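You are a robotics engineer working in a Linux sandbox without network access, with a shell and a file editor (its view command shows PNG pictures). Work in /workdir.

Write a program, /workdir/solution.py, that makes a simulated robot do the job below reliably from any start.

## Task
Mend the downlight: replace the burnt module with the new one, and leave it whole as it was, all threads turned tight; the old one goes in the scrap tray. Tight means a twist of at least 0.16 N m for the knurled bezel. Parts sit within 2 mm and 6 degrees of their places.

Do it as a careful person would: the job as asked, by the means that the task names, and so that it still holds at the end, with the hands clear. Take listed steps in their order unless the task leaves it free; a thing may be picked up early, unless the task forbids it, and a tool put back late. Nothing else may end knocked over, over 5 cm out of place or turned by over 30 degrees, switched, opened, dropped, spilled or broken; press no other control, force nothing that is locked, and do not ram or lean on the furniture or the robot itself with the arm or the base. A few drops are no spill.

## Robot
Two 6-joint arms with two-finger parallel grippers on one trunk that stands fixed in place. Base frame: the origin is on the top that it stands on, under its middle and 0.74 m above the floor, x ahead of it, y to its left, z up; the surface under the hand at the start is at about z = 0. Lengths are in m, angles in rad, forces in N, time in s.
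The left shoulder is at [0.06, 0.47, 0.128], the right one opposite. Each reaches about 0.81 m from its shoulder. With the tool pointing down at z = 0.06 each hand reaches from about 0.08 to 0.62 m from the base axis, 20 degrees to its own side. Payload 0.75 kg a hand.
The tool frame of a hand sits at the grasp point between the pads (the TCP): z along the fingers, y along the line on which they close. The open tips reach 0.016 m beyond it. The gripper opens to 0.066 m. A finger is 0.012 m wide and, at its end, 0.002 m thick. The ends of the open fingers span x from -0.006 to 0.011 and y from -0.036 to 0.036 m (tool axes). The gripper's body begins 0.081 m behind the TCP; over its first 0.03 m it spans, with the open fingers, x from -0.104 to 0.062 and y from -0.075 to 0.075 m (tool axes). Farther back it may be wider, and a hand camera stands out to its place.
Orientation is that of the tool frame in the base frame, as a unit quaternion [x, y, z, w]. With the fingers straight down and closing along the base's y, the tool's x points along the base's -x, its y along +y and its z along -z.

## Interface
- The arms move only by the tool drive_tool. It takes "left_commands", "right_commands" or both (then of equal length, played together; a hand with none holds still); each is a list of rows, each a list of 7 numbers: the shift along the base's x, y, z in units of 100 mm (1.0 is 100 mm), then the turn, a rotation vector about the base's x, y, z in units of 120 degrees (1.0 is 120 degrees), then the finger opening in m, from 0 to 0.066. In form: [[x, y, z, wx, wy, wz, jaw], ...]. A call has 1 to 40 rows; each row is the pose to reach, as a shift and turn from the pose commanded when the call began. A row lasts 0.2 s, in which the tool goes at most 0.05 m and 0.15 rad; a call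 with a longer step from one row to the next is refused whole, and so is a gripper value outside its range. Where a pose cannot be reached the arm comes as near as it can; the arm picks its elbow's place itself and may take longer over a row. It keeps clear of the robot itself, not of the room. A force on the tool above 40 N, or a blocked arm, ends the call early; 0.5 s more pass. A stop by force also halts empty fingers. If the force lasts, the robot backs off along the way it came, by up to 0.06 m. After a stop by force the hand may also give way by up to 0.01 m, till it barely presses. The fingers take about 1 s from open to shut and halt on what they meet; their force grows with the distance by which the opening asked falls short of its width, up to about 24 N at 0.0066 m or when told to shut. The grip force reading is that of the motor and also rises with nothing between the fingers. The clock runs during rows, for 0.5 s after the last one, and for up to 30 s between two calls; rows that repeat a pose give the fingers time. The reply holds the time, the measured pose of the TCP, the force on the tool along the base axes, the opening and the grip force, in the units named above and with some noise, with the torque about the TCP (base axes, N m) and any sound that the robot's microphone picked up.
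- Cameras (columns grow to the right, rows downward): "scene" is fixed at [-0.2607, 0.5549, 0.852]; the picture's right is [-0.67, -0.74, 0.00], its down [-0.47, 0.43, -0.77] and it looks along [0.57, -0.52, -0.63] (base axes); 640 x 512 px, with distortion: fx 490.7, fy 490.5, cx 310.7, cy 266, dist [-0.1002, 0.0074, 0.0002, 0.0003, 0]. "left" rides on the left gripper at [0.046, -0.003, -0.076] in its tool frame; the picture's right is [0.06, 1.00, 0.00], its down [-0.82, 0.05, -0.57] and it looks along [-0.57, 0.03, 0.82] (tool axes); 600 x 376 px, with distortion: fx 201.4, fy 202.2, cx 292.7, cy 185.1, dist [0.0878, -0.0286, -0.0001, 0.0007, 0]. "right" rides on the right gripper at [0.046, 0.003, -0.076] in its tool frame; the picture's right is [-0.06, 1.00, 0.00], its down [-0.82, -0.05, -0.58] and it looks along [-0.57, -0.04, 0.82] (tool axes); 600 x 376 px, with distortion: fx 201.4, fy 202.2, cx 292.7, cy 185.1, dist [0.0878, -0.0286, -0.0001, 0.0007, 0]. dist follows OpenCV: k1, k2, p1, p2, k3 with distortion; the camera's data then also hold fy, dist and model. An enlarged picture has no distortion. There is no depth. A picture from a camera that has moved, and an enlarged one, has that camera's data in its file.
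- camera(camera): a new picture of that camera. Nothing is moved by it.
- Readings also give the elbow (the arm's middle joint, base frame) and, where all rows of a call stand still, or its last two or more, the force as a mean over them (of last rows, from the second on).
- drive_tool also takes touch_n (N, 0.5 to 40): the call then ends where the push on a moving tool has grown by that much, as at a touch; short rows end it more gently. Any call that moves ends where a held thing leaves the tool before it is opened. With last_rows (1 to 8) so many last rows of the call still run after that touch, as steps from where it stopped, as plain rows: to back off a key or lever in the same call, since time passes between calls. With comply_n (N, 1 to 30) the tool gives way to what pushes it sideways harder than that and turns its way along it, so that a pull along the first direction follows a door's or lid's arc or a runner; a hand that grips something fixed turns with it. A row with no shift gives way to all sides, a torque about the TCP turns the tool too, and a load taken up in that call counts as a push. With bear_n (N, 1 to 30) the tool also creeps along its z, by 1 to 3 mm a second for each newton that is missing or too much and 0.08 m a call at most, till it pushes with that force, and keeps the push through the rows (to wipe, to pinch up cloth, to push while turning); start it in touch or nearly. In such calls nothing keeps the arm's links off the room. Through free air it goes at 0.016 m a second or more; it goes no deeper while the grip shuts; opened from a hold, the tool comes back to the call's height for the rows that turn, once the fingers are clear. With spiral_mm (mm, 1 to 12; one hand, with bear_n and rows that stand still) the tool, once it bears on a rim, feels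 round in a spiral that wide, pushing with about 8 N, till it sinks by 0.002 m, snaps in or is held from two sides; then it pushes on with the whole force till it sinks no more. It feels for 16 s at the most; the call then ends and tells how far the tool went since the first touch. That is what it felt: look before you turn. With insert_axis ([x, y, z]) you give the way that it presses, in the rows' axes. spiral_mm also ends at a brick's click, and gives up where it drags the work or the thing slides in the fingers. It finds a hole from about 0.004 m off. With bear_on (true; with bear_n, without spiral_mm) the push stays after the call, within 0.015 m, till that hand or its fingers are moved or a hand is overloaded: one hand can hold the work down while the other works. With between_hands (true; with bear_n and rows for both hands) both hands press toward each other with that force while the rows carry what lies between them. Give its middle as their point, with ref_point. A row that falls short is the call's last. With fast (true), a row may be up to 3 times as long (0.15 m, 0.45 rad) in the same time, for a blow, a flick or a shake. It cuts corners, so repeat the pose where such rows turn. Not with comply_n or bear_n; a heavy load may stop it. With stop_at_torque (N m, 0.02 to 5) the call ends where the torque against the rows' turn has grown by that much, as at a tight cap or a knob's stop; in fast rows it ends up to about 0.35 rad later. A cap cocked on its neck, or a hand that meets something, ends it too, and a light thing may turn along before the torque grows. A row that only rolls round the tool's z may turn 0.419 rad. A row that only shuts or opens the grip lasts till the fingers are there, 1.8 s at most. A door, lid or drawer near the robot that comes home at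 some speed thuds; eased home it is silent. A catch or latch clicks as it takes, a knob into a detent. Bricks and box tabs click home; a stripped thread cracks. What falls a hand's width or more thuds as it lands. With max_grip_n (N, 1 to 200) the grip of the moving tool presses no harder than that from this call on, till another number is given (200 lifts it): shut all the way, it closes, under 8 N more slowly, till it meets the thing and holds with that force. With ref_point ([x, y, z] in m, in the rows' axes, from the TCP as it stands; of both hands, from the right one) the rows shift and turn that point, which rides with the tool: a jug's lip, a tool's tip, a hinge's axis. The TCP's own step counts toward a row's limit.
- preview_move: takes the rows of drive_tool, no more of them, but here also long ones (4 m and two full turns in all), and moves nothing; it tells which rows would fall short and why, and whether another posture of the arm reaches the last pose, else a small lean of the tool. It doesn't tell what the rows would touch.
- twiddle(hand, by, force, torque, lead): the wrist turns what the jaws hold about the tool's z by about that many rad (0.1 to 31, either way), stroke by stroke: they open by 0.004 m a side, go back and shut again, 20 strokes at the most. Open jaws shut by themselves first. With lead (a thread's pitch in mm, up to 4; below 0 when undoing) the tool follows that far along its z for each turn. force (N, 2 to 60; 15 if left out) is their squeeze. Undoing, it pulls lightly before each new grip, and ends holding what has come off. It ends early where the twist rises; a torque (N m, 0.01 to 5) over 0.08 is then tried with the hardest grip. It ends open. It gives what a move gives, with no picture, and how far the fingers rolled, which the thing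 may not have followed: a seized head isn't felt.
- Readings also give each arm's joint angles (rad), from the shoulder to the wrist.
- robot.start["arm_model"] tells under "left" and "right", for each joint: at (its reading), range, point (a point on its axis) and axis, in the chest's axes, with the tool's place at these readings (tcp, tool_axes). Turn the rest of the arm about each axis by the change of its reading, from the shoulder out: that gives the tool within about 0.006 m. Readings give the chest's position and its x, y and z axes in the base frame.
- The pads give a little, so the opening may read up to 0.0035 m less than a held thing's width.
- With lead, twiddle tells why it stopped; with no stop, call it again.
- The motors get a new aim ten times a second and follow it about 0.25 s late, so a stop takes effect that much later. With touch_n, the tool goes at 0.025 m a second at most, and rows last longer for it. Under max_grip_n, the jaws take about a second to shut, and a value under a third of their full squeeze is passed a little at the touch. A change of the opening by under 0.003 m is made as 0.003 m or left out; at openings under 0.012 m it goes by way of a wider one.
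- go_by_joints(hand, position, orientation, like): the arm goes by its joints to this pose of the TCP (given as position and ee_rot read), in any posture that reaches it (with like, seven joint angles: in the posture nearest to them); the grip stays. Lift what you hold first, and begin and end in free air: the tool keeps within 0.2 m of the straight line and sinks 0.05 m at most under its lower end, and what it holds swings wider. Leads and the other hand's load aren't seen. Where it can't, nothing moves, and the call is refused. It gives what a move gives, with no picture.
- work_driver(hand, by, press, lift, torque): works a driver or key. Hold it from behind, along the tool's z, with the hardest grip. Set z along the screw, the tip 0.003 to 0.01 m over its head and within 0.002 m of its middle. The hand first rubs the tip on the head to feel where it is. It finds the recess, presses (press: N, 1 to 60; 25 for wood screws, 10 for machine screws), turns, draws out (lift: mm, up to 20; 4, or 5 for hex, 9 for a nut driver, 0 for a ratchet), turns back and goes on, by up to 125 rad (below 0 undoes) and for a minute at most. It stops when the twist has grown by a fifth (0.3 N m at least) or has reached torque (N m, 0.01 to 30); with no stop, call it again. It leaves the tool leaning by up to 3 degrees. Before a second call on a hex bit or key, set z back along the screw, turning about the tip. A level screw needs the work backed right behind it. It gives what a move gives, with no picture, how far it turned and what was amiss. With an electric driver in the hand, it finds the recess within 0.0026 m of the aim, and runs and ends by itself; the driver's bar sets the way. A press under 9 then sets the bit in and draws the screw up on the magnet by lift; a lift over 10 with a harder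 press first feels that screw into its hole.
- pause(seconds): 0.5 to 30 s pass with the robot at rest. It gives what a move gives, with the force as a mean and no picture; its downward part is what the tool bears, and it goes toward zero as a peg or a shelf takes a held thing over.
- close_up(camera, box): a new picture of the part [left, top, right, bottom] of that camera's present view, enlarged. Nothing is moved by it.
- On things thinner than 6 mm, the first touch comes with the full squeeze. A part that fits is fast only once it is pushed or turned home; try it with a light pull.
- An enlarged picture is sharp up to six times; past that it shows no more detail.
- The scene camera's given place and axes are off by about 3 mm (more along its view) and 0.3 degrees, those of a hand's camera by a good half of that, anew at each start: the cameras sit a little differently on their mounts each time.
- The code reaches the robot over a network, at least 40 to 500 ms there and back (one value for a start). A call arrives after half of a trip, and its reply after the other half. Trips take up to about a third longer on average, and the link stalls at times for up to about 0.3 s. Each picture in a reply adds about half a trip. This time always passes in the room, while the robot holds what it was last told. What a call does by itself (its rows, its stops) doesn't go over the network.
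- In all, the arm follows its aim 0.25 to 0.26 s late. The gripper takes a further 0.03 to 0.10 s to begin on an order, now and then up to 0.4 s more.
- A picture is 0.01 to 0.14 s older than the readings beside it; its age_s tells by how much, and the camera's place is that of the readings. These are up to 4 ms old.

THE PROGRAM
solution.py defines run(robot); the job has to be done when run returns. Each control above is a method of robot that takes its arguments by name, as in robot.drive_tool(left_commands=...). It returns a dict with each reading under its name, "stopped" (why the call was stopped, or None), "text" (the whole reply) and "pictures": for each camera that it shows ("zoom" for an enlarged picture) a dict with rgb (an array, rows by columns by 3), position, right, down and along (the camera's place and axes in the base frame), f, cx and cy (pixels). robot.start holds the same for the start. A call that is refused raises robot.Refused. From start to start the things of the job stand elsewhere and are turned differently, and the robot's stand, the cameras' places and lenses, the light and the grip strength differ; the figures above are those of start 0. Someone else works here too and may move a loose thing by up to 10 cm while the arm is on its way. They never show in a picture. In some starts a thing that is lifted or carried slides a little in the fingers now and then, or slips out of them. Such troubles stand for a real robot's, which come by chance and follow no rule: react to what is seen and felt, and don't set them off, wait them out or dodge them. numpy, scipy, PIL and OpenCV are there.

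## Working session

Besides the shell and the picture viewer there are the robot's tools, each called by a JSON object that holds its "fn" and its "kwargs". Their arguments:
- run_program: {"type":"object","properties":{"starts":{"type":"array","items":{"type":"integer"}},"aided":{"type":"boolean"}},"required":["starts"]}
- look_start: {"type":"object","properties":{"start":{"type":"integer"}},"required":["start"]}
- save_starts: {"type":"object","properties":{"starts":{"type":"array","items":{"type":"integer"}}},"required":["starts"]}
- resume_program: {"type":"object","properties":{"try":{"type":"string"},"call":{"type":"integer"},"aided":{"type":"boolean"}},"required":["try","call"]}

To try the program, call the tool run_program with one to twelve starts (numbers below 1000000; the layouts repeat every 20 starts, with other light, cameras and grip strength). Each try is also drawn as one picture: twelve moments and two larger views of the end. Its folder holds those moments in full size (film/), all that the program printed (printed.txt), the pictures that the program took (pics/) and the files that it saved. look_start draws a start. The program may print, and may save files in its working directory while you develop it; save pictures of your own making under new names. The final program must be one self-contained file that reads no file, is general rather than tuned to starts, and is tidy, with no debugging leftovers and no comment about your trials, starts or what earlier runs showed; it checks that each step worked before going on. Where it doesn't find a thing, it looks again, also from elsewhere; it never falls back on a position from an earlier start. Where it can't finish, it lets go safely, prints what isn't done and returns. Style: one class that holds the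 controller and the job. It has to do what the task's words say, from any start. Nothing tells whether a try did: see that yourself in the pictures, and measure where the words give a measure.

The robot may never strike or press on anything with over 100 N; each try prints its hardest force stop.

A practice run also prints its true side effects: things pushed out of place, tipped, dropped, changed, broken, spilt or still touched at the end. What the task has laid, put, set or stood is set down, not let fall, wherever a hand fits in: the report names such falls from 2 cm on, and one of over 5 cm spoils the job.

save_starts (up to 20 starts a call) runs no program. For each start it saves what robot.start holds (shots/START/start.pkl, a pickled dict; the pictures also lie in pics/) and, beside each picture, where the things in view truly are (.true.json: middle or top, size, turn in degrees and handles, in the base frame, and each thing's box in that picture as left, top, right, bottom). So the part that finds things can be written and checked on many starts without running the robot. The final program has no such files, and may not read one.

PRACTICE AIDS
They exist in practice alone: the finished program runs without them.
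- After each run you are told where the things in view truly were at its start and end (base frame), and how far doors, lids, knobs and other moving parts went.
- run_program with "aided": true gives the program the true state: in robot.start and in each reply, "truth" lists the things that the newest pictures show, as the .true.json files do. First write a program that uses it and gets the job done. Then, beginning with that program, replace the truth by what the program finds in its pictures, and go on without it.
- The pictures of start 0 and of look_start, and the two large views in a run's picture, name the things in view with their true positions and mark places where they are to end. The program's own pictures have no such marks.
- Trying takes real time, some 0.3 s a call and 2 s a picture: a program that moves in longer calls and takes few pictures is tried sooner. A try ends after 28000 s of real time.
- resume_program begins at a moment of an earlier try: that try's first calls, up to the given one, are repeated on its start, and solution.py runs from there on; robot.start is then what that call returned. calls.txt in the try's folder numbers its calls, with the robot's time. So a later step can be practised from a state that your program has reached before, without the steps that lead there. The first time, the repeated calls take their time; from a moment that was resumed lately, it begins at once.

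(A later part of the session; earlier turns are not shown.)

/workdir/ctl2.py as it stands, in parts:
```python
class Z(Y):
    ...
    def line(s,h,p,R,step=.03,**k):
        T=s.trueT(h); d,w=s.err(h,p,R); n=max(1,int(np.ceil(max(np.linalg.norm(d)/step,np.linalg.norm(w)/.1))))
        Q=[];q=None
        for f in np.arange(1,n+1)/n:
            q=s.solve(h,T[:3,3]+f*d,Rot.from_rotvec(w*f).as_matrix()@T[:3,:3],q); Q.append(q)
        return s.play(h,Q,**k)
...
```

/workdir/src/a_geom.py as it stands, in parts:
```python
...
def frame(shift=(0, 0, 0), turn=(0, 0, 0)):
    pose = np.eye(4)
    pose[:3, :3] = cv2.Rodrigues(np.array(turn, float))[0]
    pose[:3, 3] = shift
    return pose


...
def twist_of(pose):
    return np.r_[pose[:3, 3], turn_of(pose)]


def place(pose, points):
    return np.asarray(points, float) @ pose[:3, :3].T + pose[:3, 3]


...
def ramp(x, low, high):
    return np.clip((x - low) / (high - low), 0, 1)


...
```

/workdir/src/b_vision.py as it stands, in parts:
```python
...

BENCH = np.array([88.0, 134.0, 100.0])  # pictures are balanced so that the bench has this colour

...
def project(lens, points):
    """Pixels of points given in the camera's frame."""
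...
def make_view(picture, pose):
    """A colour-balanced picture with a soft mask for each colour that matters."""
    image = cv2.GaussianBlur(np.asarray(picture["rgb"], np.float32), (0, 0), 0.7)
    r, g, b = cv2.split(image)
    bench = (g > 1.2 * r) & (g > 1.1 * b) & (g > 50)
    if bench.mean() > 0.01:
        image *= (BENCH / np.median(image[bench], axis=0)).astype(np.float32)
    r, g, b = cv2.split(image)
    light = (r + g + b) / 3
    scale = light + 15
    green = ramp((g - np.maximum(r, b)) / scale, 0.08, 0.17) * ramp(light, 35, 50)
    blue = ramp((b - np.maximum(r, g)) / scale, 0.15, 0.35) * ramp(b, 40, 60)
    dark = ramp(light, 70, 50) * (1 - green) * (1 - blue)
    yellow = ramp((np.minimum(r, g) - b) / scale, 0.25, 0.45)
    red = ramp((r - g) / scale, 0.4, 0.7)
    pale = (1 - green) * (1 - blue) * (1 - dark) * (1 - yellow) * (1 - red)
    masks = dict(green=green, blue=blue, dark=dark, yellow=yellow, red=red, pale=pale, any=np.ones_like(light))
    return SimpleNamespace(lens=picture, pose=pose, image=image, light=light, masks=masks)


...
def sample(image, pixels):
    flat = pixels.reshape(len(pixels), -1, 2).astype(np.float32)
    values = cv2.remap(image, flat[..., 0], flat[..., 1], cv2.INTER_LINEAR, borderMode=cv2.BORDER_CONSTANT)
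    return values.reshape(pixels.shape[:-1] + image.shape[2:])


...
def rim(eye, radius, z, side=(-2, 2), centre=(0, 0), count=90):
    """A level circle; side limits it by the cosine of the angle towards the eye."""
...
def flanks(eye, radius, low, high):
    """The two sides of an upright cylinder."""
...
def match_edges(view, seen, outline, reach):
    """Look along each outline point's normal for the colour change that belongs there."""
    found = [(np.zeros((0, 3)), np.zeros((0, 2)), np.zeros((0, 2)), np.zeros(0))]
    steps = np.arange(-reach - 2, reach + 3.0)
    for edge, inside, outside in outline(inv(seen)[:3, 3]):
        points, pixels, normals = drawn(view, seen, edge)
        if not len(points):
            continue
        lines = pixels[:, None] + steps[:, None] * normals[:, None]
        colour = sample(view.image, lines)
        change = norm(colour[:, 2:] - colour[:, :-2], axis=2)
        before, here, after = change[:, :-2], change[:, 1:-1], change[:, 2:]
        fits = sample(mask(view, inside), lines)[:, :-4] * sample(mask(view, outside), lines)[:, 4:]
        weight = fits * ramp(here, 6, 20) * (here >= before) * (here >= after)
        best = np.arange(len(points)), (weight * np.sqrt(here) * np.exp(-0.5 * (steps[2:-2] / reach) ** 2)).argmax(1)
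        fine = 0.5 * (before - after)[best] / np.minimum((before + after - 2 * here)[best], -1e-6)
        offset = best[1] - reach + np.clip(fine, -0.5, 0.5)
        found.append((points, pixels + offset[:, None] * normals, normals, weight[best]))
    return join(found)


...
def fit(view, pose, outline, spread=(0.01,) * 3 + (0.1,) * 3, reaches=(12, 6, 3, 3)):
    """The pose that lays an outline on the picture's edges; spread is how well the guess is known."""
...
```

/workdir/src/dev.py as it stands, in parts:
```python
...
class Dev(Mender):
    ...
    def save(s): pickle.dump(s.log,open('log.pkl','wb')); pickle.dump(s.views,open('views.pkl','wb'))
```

View /workdir/mine/m.png

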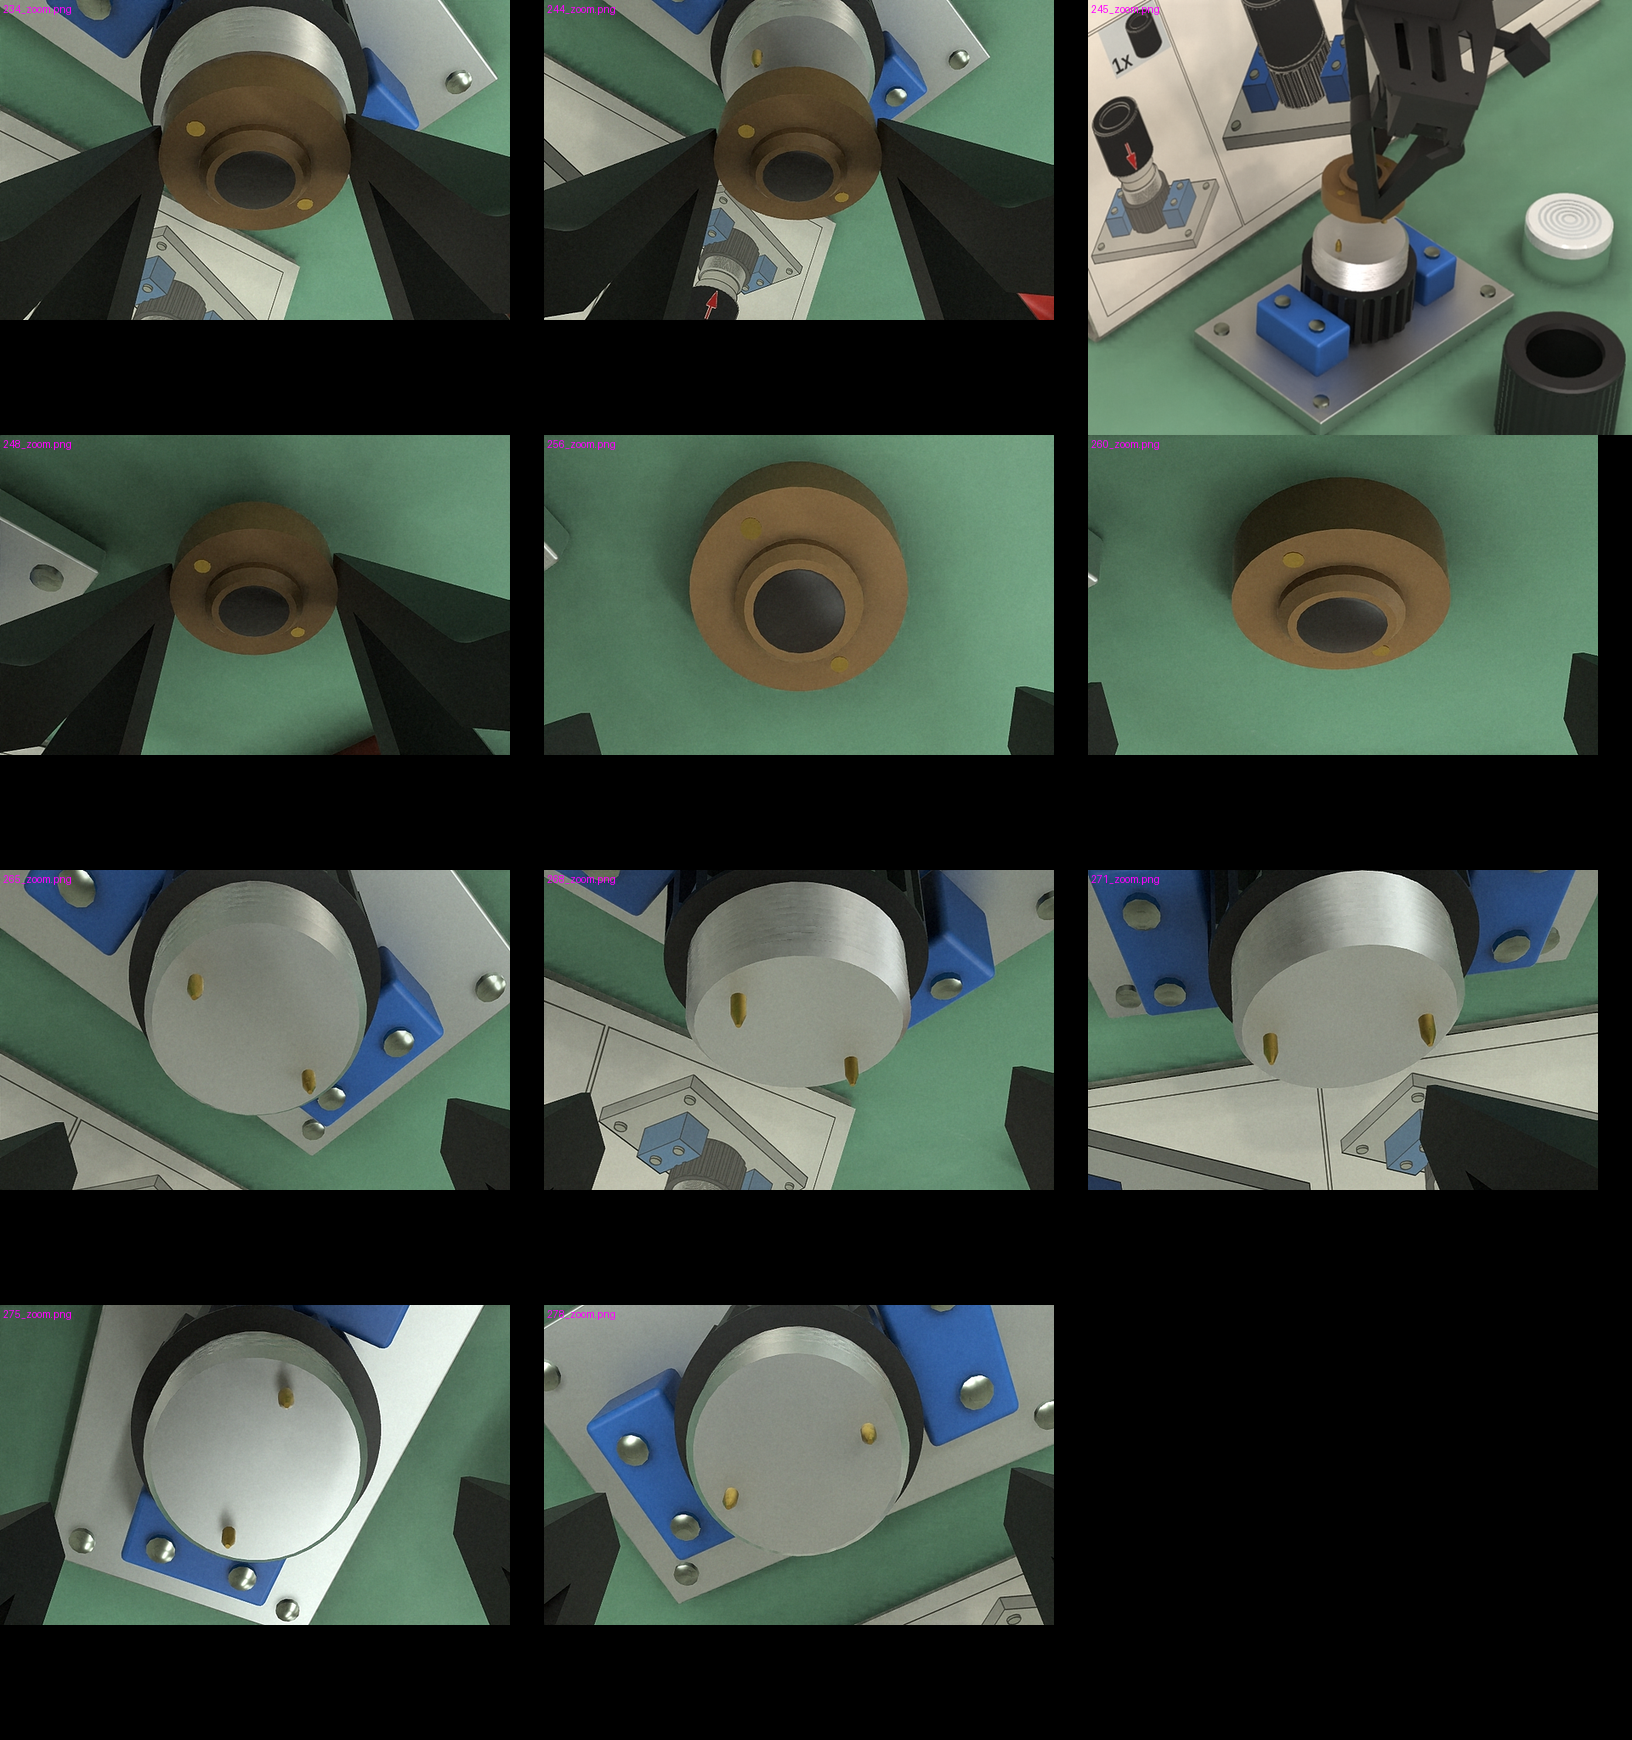

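```bash
cd /workdir; cat > lib.py <<'E'
import pickle,sys,glob,json
exec(open('/workdir/src/a_geom.py').read()); exec(open('/workdir/src/b_vision.py').read())
from PIL import Image, ImageDraw
np.set_printoptions(precision=2, suppress=True, linewidth=170)
def load(run):
    V=pickle.load(open(glob.glob(f'/workdir/runs/{run}*')[0]+'/views.pkl','rb'))
    for v in V: v['view']=make_view(v['pic'],v['pose'])
    return V
def overlay(view,pose,outline,reach=3,sc=2,im=None):
    im=im or Image.fromarray(np.clip(view.image,0,255).astype(np.uint8)).resize(tuple(sc*np.array(view.light.shape[::-1])),Image.BICUBIC); d=ImageDraw.Draw(im)
    seen=inv(view.pose)@pose
    pts,pix,nor,w=match_edges(view,seen,outline,reach); p0=project(view.lens,place(seen,pts)) if len(pts) else []
    for a,b,ww in zip(p0,pix,w):
        a=(a+.5)*sc; ok=ww>.3 and norm(a/sc-.5-b)<1.2
        d.ellipse([a[0]-1.5,a[1]-1.5,a[0]+1.5,a[1]+1.5],fill=(0,255,255) if ok else (255,0,255) if ww>.3 else (255,0,0))
    return im
def montage(ims,out,cols=3,sc=.5):
    w=int(max(i.width for i in ims)*sc);h=int(max(i.height for i in ims)*sc)
    M=Image.new('RGB',(w*cols,h*((len(ims)+cols-1)//cols)))
    for k,i in enumerate(ims): M.paste(i.resize((int(i.width*sc),int(i.height*sc)),Image.LANCZOS),((k%cols)*w,(k//cols)*h))
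    M.save(out)
def ortho(view,centre,z,half=.03,res=1e-4):
    g=np.arange(-half,half,res); X,Y=np.meshgrid(g,-g)
    P=np.stack([X+centre[0],Y+centre[1],X*0+z],-1)
    return sample(view.image,project(view.lens,place(inv(view.pose),P)))
E
cat > an20.py <<'E'
from lib import *
V=load('019')+load('020')
for i,v in enumerate(V): print(i,v['tag'],v['pic']['f'],(v['pose'][:3,3]*1e3))
# radial profiles at several heights
def profile(v,c,z):
    r=np.arange(0,.032,5e-5); a=np.arange(180)*np.pi/90
    P=np.stack([c[0]+np.outer(np.cos(a),r),c[1]+np.outer(np.sin(a),r),np.full((180,len(r)),z)],-1)
    return sample(v['view'].image,project(v['view'].lens,place(inv(v['pose']),P)))
ims=[]
for tag,c,z in (('new table',(.236,-.304),.011),('burnt stack',(.367,-.15),.071),('neck',(.367,-.15),.060),('lens table',(.331,-.27),.026)):
    for v in [v for v in V if v['tag']==tag][:4]:
        im=Image.fromarray(np.clip(ortho(v['view'],c,z),0,255).astype(np.uint8)); d=ImageDraw.Draw(im)
        for k in range(0,600,50): d.line([k,295,k,305],fill=(255,0,255)); d.line([295,k,305,k],fill=(255,0,255))
        ims.append(im)
montage(ims,'mine/m.png',4,.7)
E
python an20.py
```

```text
0 bezel held 488.8 [ 318.85 -195.87  153.73]
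1 bezel held 430.2 [ 320.61 -192.87  213.08]
2 bezel held 201.4 [ 320.61 -192.87  213.08]
3 bezel scene 2921.2 [-260.7  554.9  852. ]
4 bezel held 430.2 [ 201.45 -216.28  115.56]
5 bezel table 593.3 [ 202.4  -215.19  153.33]
6 lens held 488.8 [ 319.41 -195.08  154.82]
7 lens held 430.2 [ 320.67 -192.52  183.63]
8 lens held 201.4 [ 320.67 -192.52  183.83]
9 lens scene 2923.7 [-260.7  554.9  852. ]
10 lens held 430.2 [ 282.17 -315.66   96.64]
11 lens table 709.4 [ 274.94 -307.45  124.44]
12 lens table 794.2 [ 236.28 -333.46  101.41]
13 lens table 769.9 [ 340.62 -319.33  139.4 ]
14 lens table 764.8 [ 292.67 -238.81  139.4 ]
15 burnt stack 668.0 [ 320.63 -194.76  172.16]
16 burnt stack 756.3 [ 285.76 -228.57  148.57]
17 burnt stack 700.8 [ 384.54 -195.02  183.96]
18 burnt stack 721.4 [ 324.4  -126.47  186.45]
19 new table 757.3 [ 186.45 -346.95  123.38]
20 new table 837.3 [ 151.79 -378.99   96.58]
21 new table 820.7 [ 253.69 -349.8   135.19]
22 new table 831.3 [ 192.75 -279.73  136.86]
23 burnt held 543.7 [ 317.88 -197.83  144.7 ]
24 burnt held 475.0 [ 319.49 -196.1   170.5 ]
25 burnt scene 2940.5 [-260.7  554.9  852. ]
26 burnt held 475.0 [242.17 -97.62  96.2 ]
27 burnt table 756.8 [ 255.89 -104.93  123.97]
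28 burnt table 837.9 [ 232.85 -146.78   96.48]
29 neck 682.2 [ 319.53 -195.06  172.79]
30 neck 751.4 [ 285.89 -228.14  143.46]
31 neck 694.5 [ 264.05 -160.25  140.58]
32 neck 729.6 [ 384.15 -195.91  183.76]
33 neck 720.9 [ 324.56 -125.29  182.24]
```

View /workdir/mine/m.png

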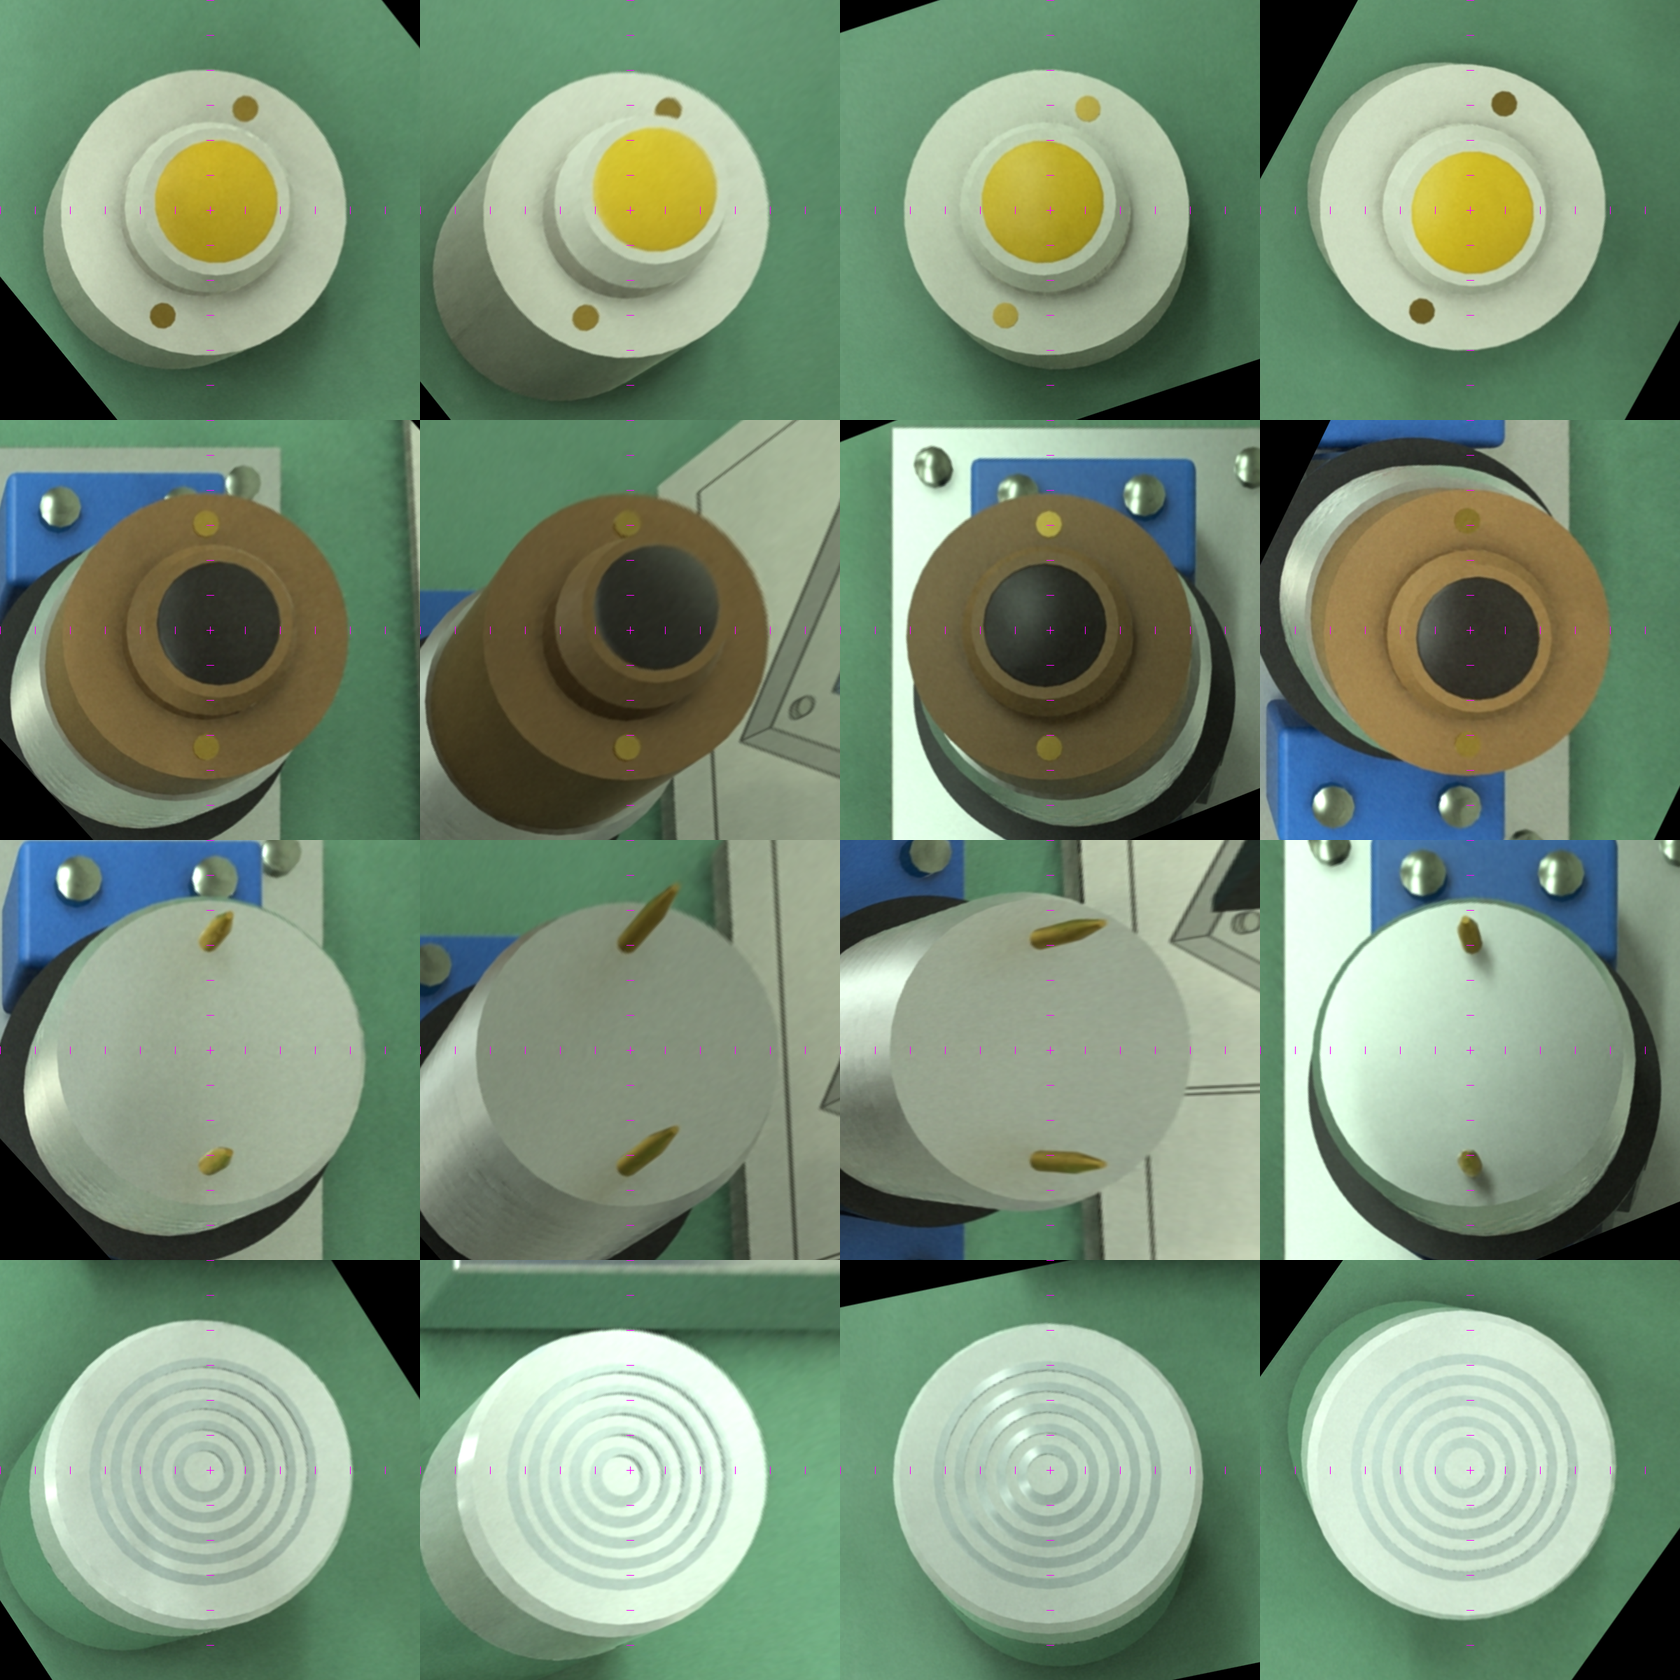

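```bash
cd /workdir; cat > an21.py <<'E'
from lib import *
def bench(rgb):
    im=cv2.GaussianBlur(np.asarray(rgb,np.float32),(0,0),.7); r,g,b=cv2.split(im); m=(g > 1.2 * r) & (g > 1.1 * b) & (g > 50)
    c=np.median(im[m],0); return np.r_[c[1],100*c[0]/c[1],100*c[2]/c[1]]
for k in range(20):
    S=pickle.load(open(f'shots/{k}/start.pkl','rb'))
    print(k,*[bench(S['pictures'][c]['rgb']).round(0) for c in('scene','left','right')])
V=load('019')+load('020')
for v in V: print(v['tag'],bench(v['pic']['rgb']).round(0))
for i in (11,13,19,21,22,15,27):
    v=V[i]; im=np.asarray(v['pic']['rgb'],float); print(v['tag'],im[180:190,205:215].mean((0,1)),im[190:200,295:305].mean((0,1)))
E
python an21.py
```

```text
0 [144.  74.  79.] [152.  70.  82.] [125.  69.  78.]
1 [131.  68.  84.] [133.  68.  84.] [128.  70.  81.]
2 [116.  72.  78.] [129.  72.  79.] [122.  69.  81.]
3 [129.  68.  83.] [119.  68.  82.] [112.  68.  81.]
4 [120.  64.  85.] [125.  69.  82.] [132.  66.  82.]
5 [127.  69.  80.] [132.  71.  79.] [112.  70.  79.]
6 [117.  71.  80.] [112.  70.  79.] [98. 71. 78.]
7 [140.  68.  81.] [125.  68.  83.] [110.  76.  76.]
8 [116.  70.  81.] [104.  70.  79.] [107.  72.  78.]
9 [141.  71.  81.] [145.  65.  83.] [126.  70.  80.]
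10 [137.  67.  82.] [151.  67.  82.] [119.  66.  83.]
11 [121.  68.  82.] [130.  68.  84.] [129.  68.  82.]
12 [119.  69.  81.] [124.  68.  82.] [129.  69.  81.]
13 [114.  70.  80.] [125.  71.  83.] [129.  65.  84.]
14 [144.  68.  82.] [153.  71.  80.] [137.  70.  80.]
15 [133.  71.  82.] [141.  70.  81.] [121.  71.  80.]
16 [134.  70.  83.] [124.  69.  82.] [120.  67.  83.]
17 [128.  66.  83.] [121.  69.  83.] [120.  69.  81.]
18 [126.  73.  78.] [129.  70.  79.] [125.  63.  85.]
19 [144.  65.  85.] [125.  69.  83.] [126.  74.  79.]
bezel held [134.  70.  79.]
bezel held [149.  70.  80.]
bezel held [143.  71.  80.]
bezel scene [157.  75.  79.]
bezel held [137.  70.  79.]
bezel table [107.  69.  78.]
lens held [151.  70.  79.]
lens held [148.  70.  80.]
lens held [135.  70.  80.]
lens scene [154.  75.  79.]
lens held [119.  69.  78.]
lens table [115.  69.  78.]
lens table [106.  69.  78.]
lens table [125.  70.  78.]
lens table [115.  69.  78.]
burnt stack [118.  70.  79.]
burnt stack [165.  70.  80.]
burnt stack [124.  72.  81.]
burnt stack [100.  68.  78.]
new table [125.  69.  78.]
new table [144.  69.  78.]
new table [128.  71.  79.]
new table [139.  69.  79.]
burnt held [137.  70.  79.]
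burnt held [142.  69.  79.]
burnt scene [134.  74.  79.]
burnt held [114.  70.  79.]
burnt table [124.  70.  79.]
burnt table [134.  70.  78.]
neck [104.  69.  78.]
neck [139.  69.  79.]
neck [119.  69.  78.]
neck [121.  72.  81.]
neck [110.  69.  78.]
lens table [156.54 164.99 155.93] [163.11 172.92 164.25]
lens table [168.21 179.54 171.68] [174.16 183.41 174.84]
new table [158.17 160.1  144.09] [170.02 142.82  31.61]
new table [175.04 178.44 162.09] [180.87 153.08  42.77]
new table [213.61 217.35 199.86] [222.2  191.42  41.58]
burnt stack [96.8  77.24 48.94] [41.16 38.91 34.28]
burnt table [105.63  85.36  56.  ] [45.84 44.44 39.47]
```

```bash
cd /workdir; python - <<'E'
p='src/b_vision.py'; s=open(p).read()
s=s.replace("BENCH = np.array([88.0, 134.0, 100.0])","BENCH = np.array([92.0, 134.0, 108.0])")
s=s.replace("0.08, 0.17) * ramp(light, 35, 50)","0.06, 0.14) * ramp(light, 35, 50)")
open(p,'w').write(s)
E
cat > an22.py <<'E'
from lib import *
V=load('019')+load('020')
ims=[]
for i in (0,1,4,5,6,7,10,11,12,15,18,19,20,23,26,27):
    v=V[i]['view']; m=v.masks
    col=dict(green=(0,200,0),blue=(0,0,255),dark=(0,0,0),yellow=(255,255,0),red=(255,0,0),pale=(255,255,255))
    seg=sum(m[k][...,None]*np.array(c) for k,c in col.items())/np.maximum(1,sum(m[k] for k in col))[...,None]
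    ims.append(Image.fromarray(np.clip(np.vstack([v.image,seg]),0,255).astype(np.uint8)))
montage(ims,'mine/m.png',6,.48)
E
python an22.py
```

```text
(no output)
```

View /workdir/mine/m.png

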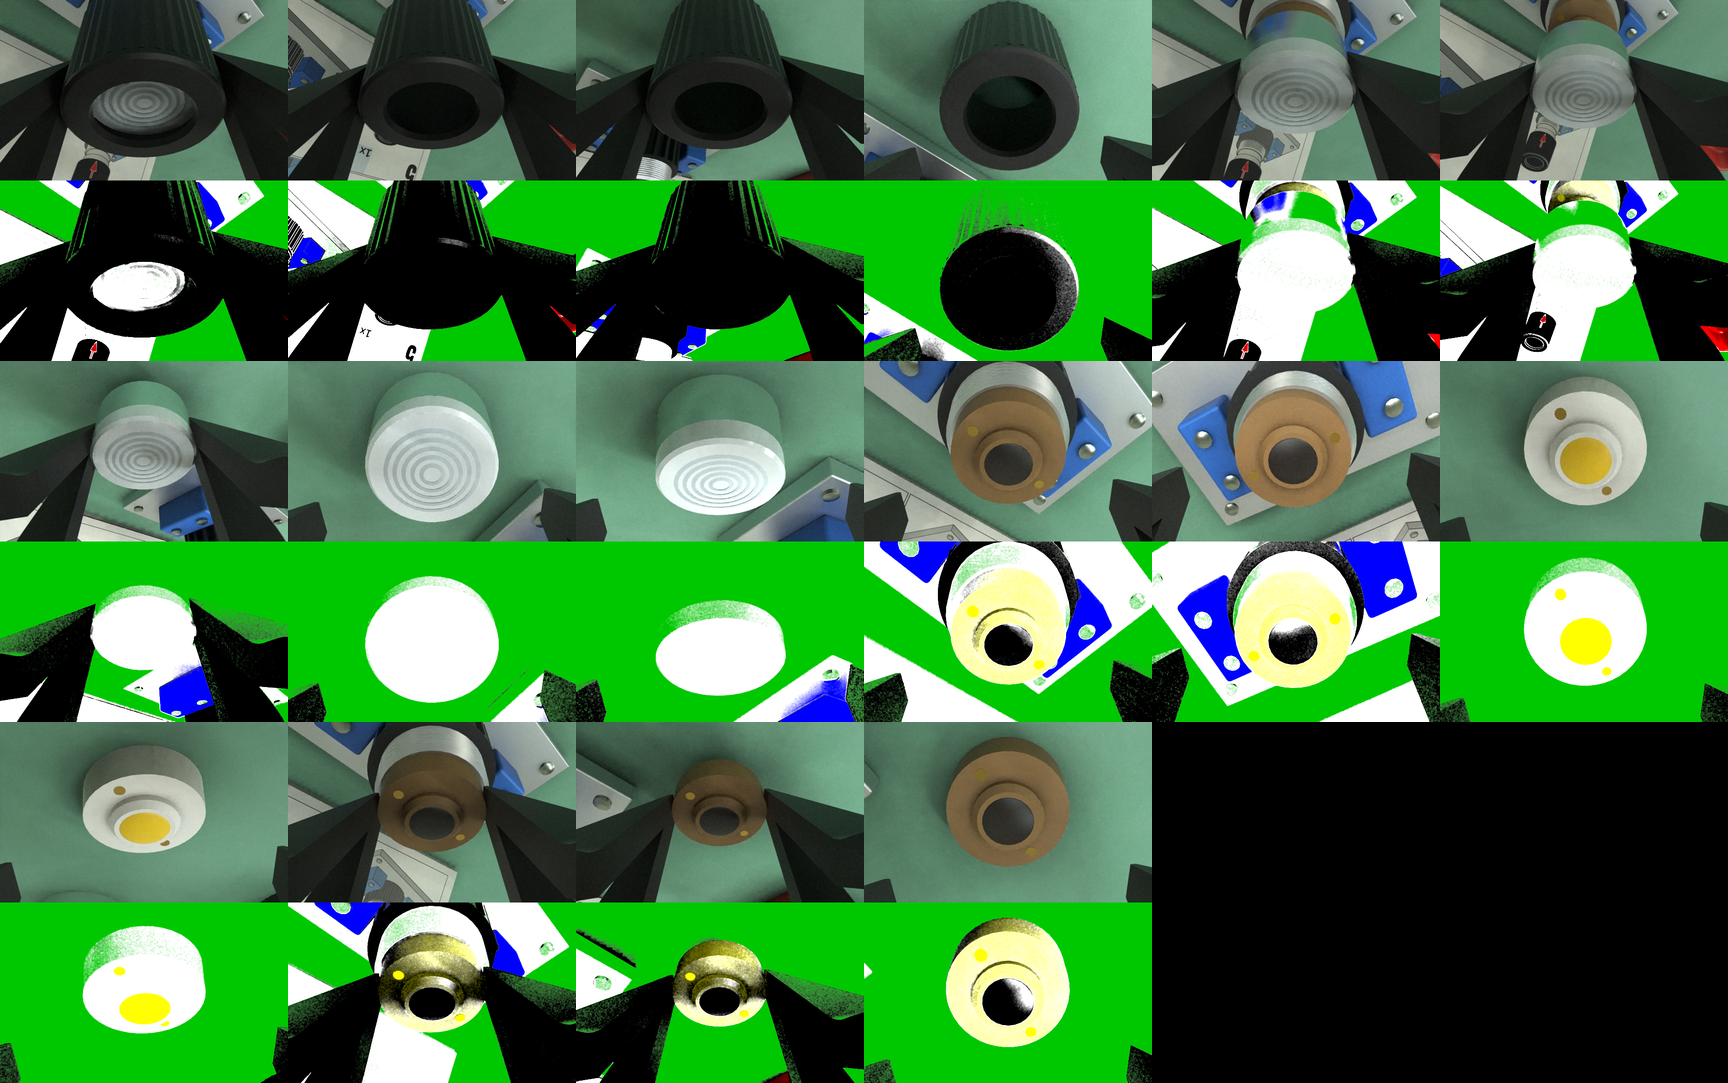

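```bash
cd /workdir; python - <<'E'
p='src/b_vision.py'; s=open(p).read()
a=s.index("    dark = ramp(light, 70, 50)"); b=s.index("    return SimpleNamespace(lens=picture")
s=s[:a]+'''    yellow = ramp((np.minimum(r, g) - b) / scale, 0.42, 0.6)
    red = ramp((r - g) / scale, 0.4, 0.7)
    brown = ramp((r - b) / scale, 0.18, 0.3) * (1 - yellow) * (1 - red)
    grey = (1 - green) * (1 - blue) * (1 - yellow) * (1 - red) * (1 - brown)
    masks = dict(green=green, blue=blue, yellow=yellow, red=red, brown=brown, any=np.ones_like(light),
                 dark=grey * ramp(light, 75, 55), pale=grey * ramp(light, 55, 75))
'''+s[b:]
s=s.replace('''        if not len(points):
            continue
''','''        if not len(points) or (inside == outside and reach > 4):
            continue
''')
open(p,'w').write(s)
E
cat >> lib.py <<'E'
from scipy.optimize import least_squares
def bundle(views,poses,make,P,free,rounds=(6,4,3,3),sp=(.001,)*3+(.01,)*3,tag=''):
    """make(P)->outline; P dict in mm"""
    P=dict(P); X=np.zeros((len(views),6)); sp=np.array(sp)
    for i,(v,p) in enumerate(zip(views,poses)):
        X[i]=twist_of(inv(p)@fit(v,p,make(P),sp*3,reaches=(14,8,5)).pose)
    for reach in rounds:
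        obs=[]
        for i,(v,p) in enumerate(zip(views,poses)):
            seen=inv(v.pose)@p@frame(X[i,:3],X[i,3:]); eye=inv(seen)[:3,3]; O=make(P)(eye)
            D={k:make({**P,k:P[k]+1e-4})(eye) for k in free}
            for j,e in enumerate(O):
                pts,pix,nor,w=match_edges(v,seen,lambda _:[e],reach)
                if not len(pts): continue
                idx=[norm(e[0][0]-q,axis=1).argmin() for q in pts]
                d=np.stack([(D[k][j][0][0][idx]-pts)/1e-4 if len(D[k][j][0][0])==len(e[0][0]) else 0*pts for k in free],-1)
                obs.append((i,j,pts,pix,nor,w,d))
        def res(x,split=False):
            dp=x[:len(free)]; Y=x[len(free):].reshape(-1,6)*sp; R=[]
            for i,j,pts,pix,nor,w,d in obs:
                seen=inv(views[i].pose)@poses[i]@frame(Y[i,:3],Y[i,3:])
                R.append(((project(views[i].lens,place(seen,pts+d@dp))-pix)*nor).sum(1)*(1 if split else np.sqrt(w)))
            return R if split else np.concatenate(R+[.3*x[len(free):],dp*.3])
        x=least_squares(res,np.r_[np.zeros(len(free)),(X/sp).ravel()],loss='cauchy',f_scale=.5).x
        for k,d in zip(free,x): P[k]+=d
        X=x[len(free):].reshape(-1,6)*sp
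    R=res(x,True); print(tag,{k:round(float(P[k]),2) for k in free})
    for j in sorted({o[1] for o in obs}):
        r=np.concatenate([r for r,o in zip(R,obs) if o[1]==j]); w=np.concatenate([o[5] for o in obs if o[1]==j]); g=(np.abs(r)<1.2)&(w>.3)
        print('  edge',j,'n',len(r),'good %.2f rms %.2f mean %.2f'%(g.mean(),np.sqrt((r[g]**2).mean()),r[g].mean()))
    print(X*1e3)
    return P,[p@frame(x[:3],x[3:]) for p,x in zip(poses,X)]
E
cat > an23.py <<'E'
from lib import *
V=load('019')+load('020')
def module(body,disc):
  def make(P):
    p={k:v/1e3 for k,v in P.items()}
    def o(eye):
        e=[(rim(eye,p['r'],p['zt'],(-2,-.05)),body,'green dark blue pale' if body=='brown' else 'green dark blue'),
           (rim(eye,p['r'],p['zt'],(.2,2)),'any','any'),
           (rim(eye,p['r'],0,(.1,2)),'any','any'),
           (flanks(eye,.0205,0,.011),'any','any'),
           (rim(eye,p['rd'],p['zd']),disc,body)]
        if body=='pale': e+=[(rim(eye,p['ro'],p['zo'],centre=(s*p['d'],0),count=16),'yellow brown','pale') for s in(1,-1)]
        return e
    return o
  return make
P0=dict(r=20.5,zt=11,rd=8.5,zd=15,ro=1.8,zo=11.1,d=16)
vs=[V[i]['view'] for i in (19,20,21,22)]
P,ps=bundle(vs,[frame((.2357,-.3040,0),(0,0,np.radians(68)))]*4,module('pale','yellow'),P0,['zt','rd','zd','ro','zo','d'],tag='new')
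ims=[overlay(v,p,module('pale','yellow')(P)) for v,p in zip(vs,ps)]
vs=[V[i]['view'] for i in (15,16,17,18,23,27,28)]
P,ps=bundle(vs,[frame((.3665,-.1505,.06))]*5+[frame((.29,-.051,0))]*2,module('brown','dark pale'),P0,['zt','rd','zd'],tag='burnt')
ims+=[overlay(v,p,module('brown','dark pale')(P)) for v,p in zip(vs,ps)][::2]
def lens(P):
    p={k:v/1e3 for k,v in P.items()}
    def o(eye):
        return [(rim(eye,p['rt'],.026,(-2,-.6)),'pale','green dark blue'),
                (rim(eye,p['rt'],.026,(.3,2)),'any','any'),
                (rim(eye,.0225,p['zc'],(.3,2)),'any','any'),
                (rim(eye,.0225,p['zb'],(.1,2)),'any','any'),
                (rim(eye,p['rr'],p['z0'],(.1,2)),'any','any'),
                (rim(eye,p['r1'],p['z1']),'any','any'),
                (rim(eye,p['r2'],p['z1']),'any','any'),
                (rim(eye,.0225,p['zc'],(-.3,0)),'pale','green dark blue')]
    return o
vs=[V[i]['view'] for i in (11,12,13,14,6)]
P,ps=bundle(vs,[frame((.3305,-.2703,0))]*4+[frame((.3665,-.1505,.071))],lens,dict(rt=21.5,zc=24,zb=18,rr=22.5,z0=0,r1=16.2,r2=14.9,z1=26.1),['rt','zc','zb','z0','r1','r2','z1'],tag='lens')
ims+=[overlay(v,p,lens(P)) for v,p in zip(vs,ps)][1:]
montage(ims,'mine/m.png',3,.5)
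E
python an23.py
```

```text
new {'zt': 11.02, 'rd': 8.49, 'zd': 15.03, 'ro': 1.84, 'zo': 11.15, 'd': 16.0}
  edge 0 n 214 good 1.00 rms 0.09 mean 0.00
  edge 1 n 118 good 1.00 rms 0.12 mean 0.00
  edge 2 n 130 good 0.98 rms 0.14 mean -0.02
  edge 3 n 56 good 0.96 rms 0.36 mean 0.09
  edge 4 n 360 good 1.00 rms 0.11 mean 0.00
  edge 5 n 64 good 0.94 rms 0.22 mean -0.01
  edge 6 n 64 good 1.00 rms 0.19 mean -0.02
[[-0.23  0.35 -0.64  1.88  1.2   3.71]
 [-0.34 -0.17 -0.37  1.36  2.1   2.53]
 [-0.09  0.37 -0.93  4.04 -0.67  5.01]
 [ 0.05  0.69 -0.61  2.4   2.83  5.15]]
burnt {'zt': 11.06, 'rd': 8.5, 'zd': 15.07}
  edge 0 n 370 good 0.98 rms 0.17 mean -0.00
  edge 1 n 213 good 0.89 rms 0.15 mean 0.00
  edge 2 n 231 good 0.82 rms 0.15 mean -0.01
  edge 3 n 98 good 0.82 rms 0.24 mean 0.01
  edge 4 n 630 good 0.99 rms 0.16 mean 0.01
[[ 0.   -0.1  -0.53  1.12 -0.02  0.  ]
 [ 0.27 -0.02 -0.47  1.54  2.3  -0.  ]
 [ 0.26 -0.17 -0.56  2.6   1.33  0.  ]
 [ 0.14  0.1  -0.41 -1.28  1.97 -0.  ]
 [-0.17 -0.22 -0.57  2.34  3.99  0.  ]
 [-0.53  0.34 -0.19  2.48 -0.56 -0.  ]
 [-0.11  0.38 -0.09  1.89 -1.29  0.  ]]
lens {'rt': 22.51, 'zc': 25.94, 'zb': 19.13, 'z0': 1.35, 'r1': 16.36, 'r2': 14.87, 'z1': 27.2}
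  edge 0 n 175 good 0.80 rms 0.23 mean 0.02
  edge 1 n 130 good 0.58 rms 0.16 mean -0.02
  edge 2 n 131 good 0.59 rms 0.15 mean 0.00
  edge 3 n 156 good 0.61 rms 0.30 mean 0.02
  edge 4 n 156 good 0.82 rms 0.40 mean -0.02
  edge 5 n 450 good 0.69 rms 0.27 mean -0.02
  edge 6 n 450 good 0.88 rms 0.38 mean -0.00
  edge 7 n 44 good 0.80 rms 0.27 mean 0.03
[[ -0.36   0.23  -1.79  -3.73   6.53  -0.  ]
 [  0.49   0.39  -2.21  22.71 -30.94   0.07]
 [ -0.04  -0.17  -1.9   -3.33   3.17   0.02]
 [ -0.19   0.39  -2.17  -1.85   6.75   0.03]
 [ -2.58  -0.98   1.2   40.85  -0.52 215.62]]
```

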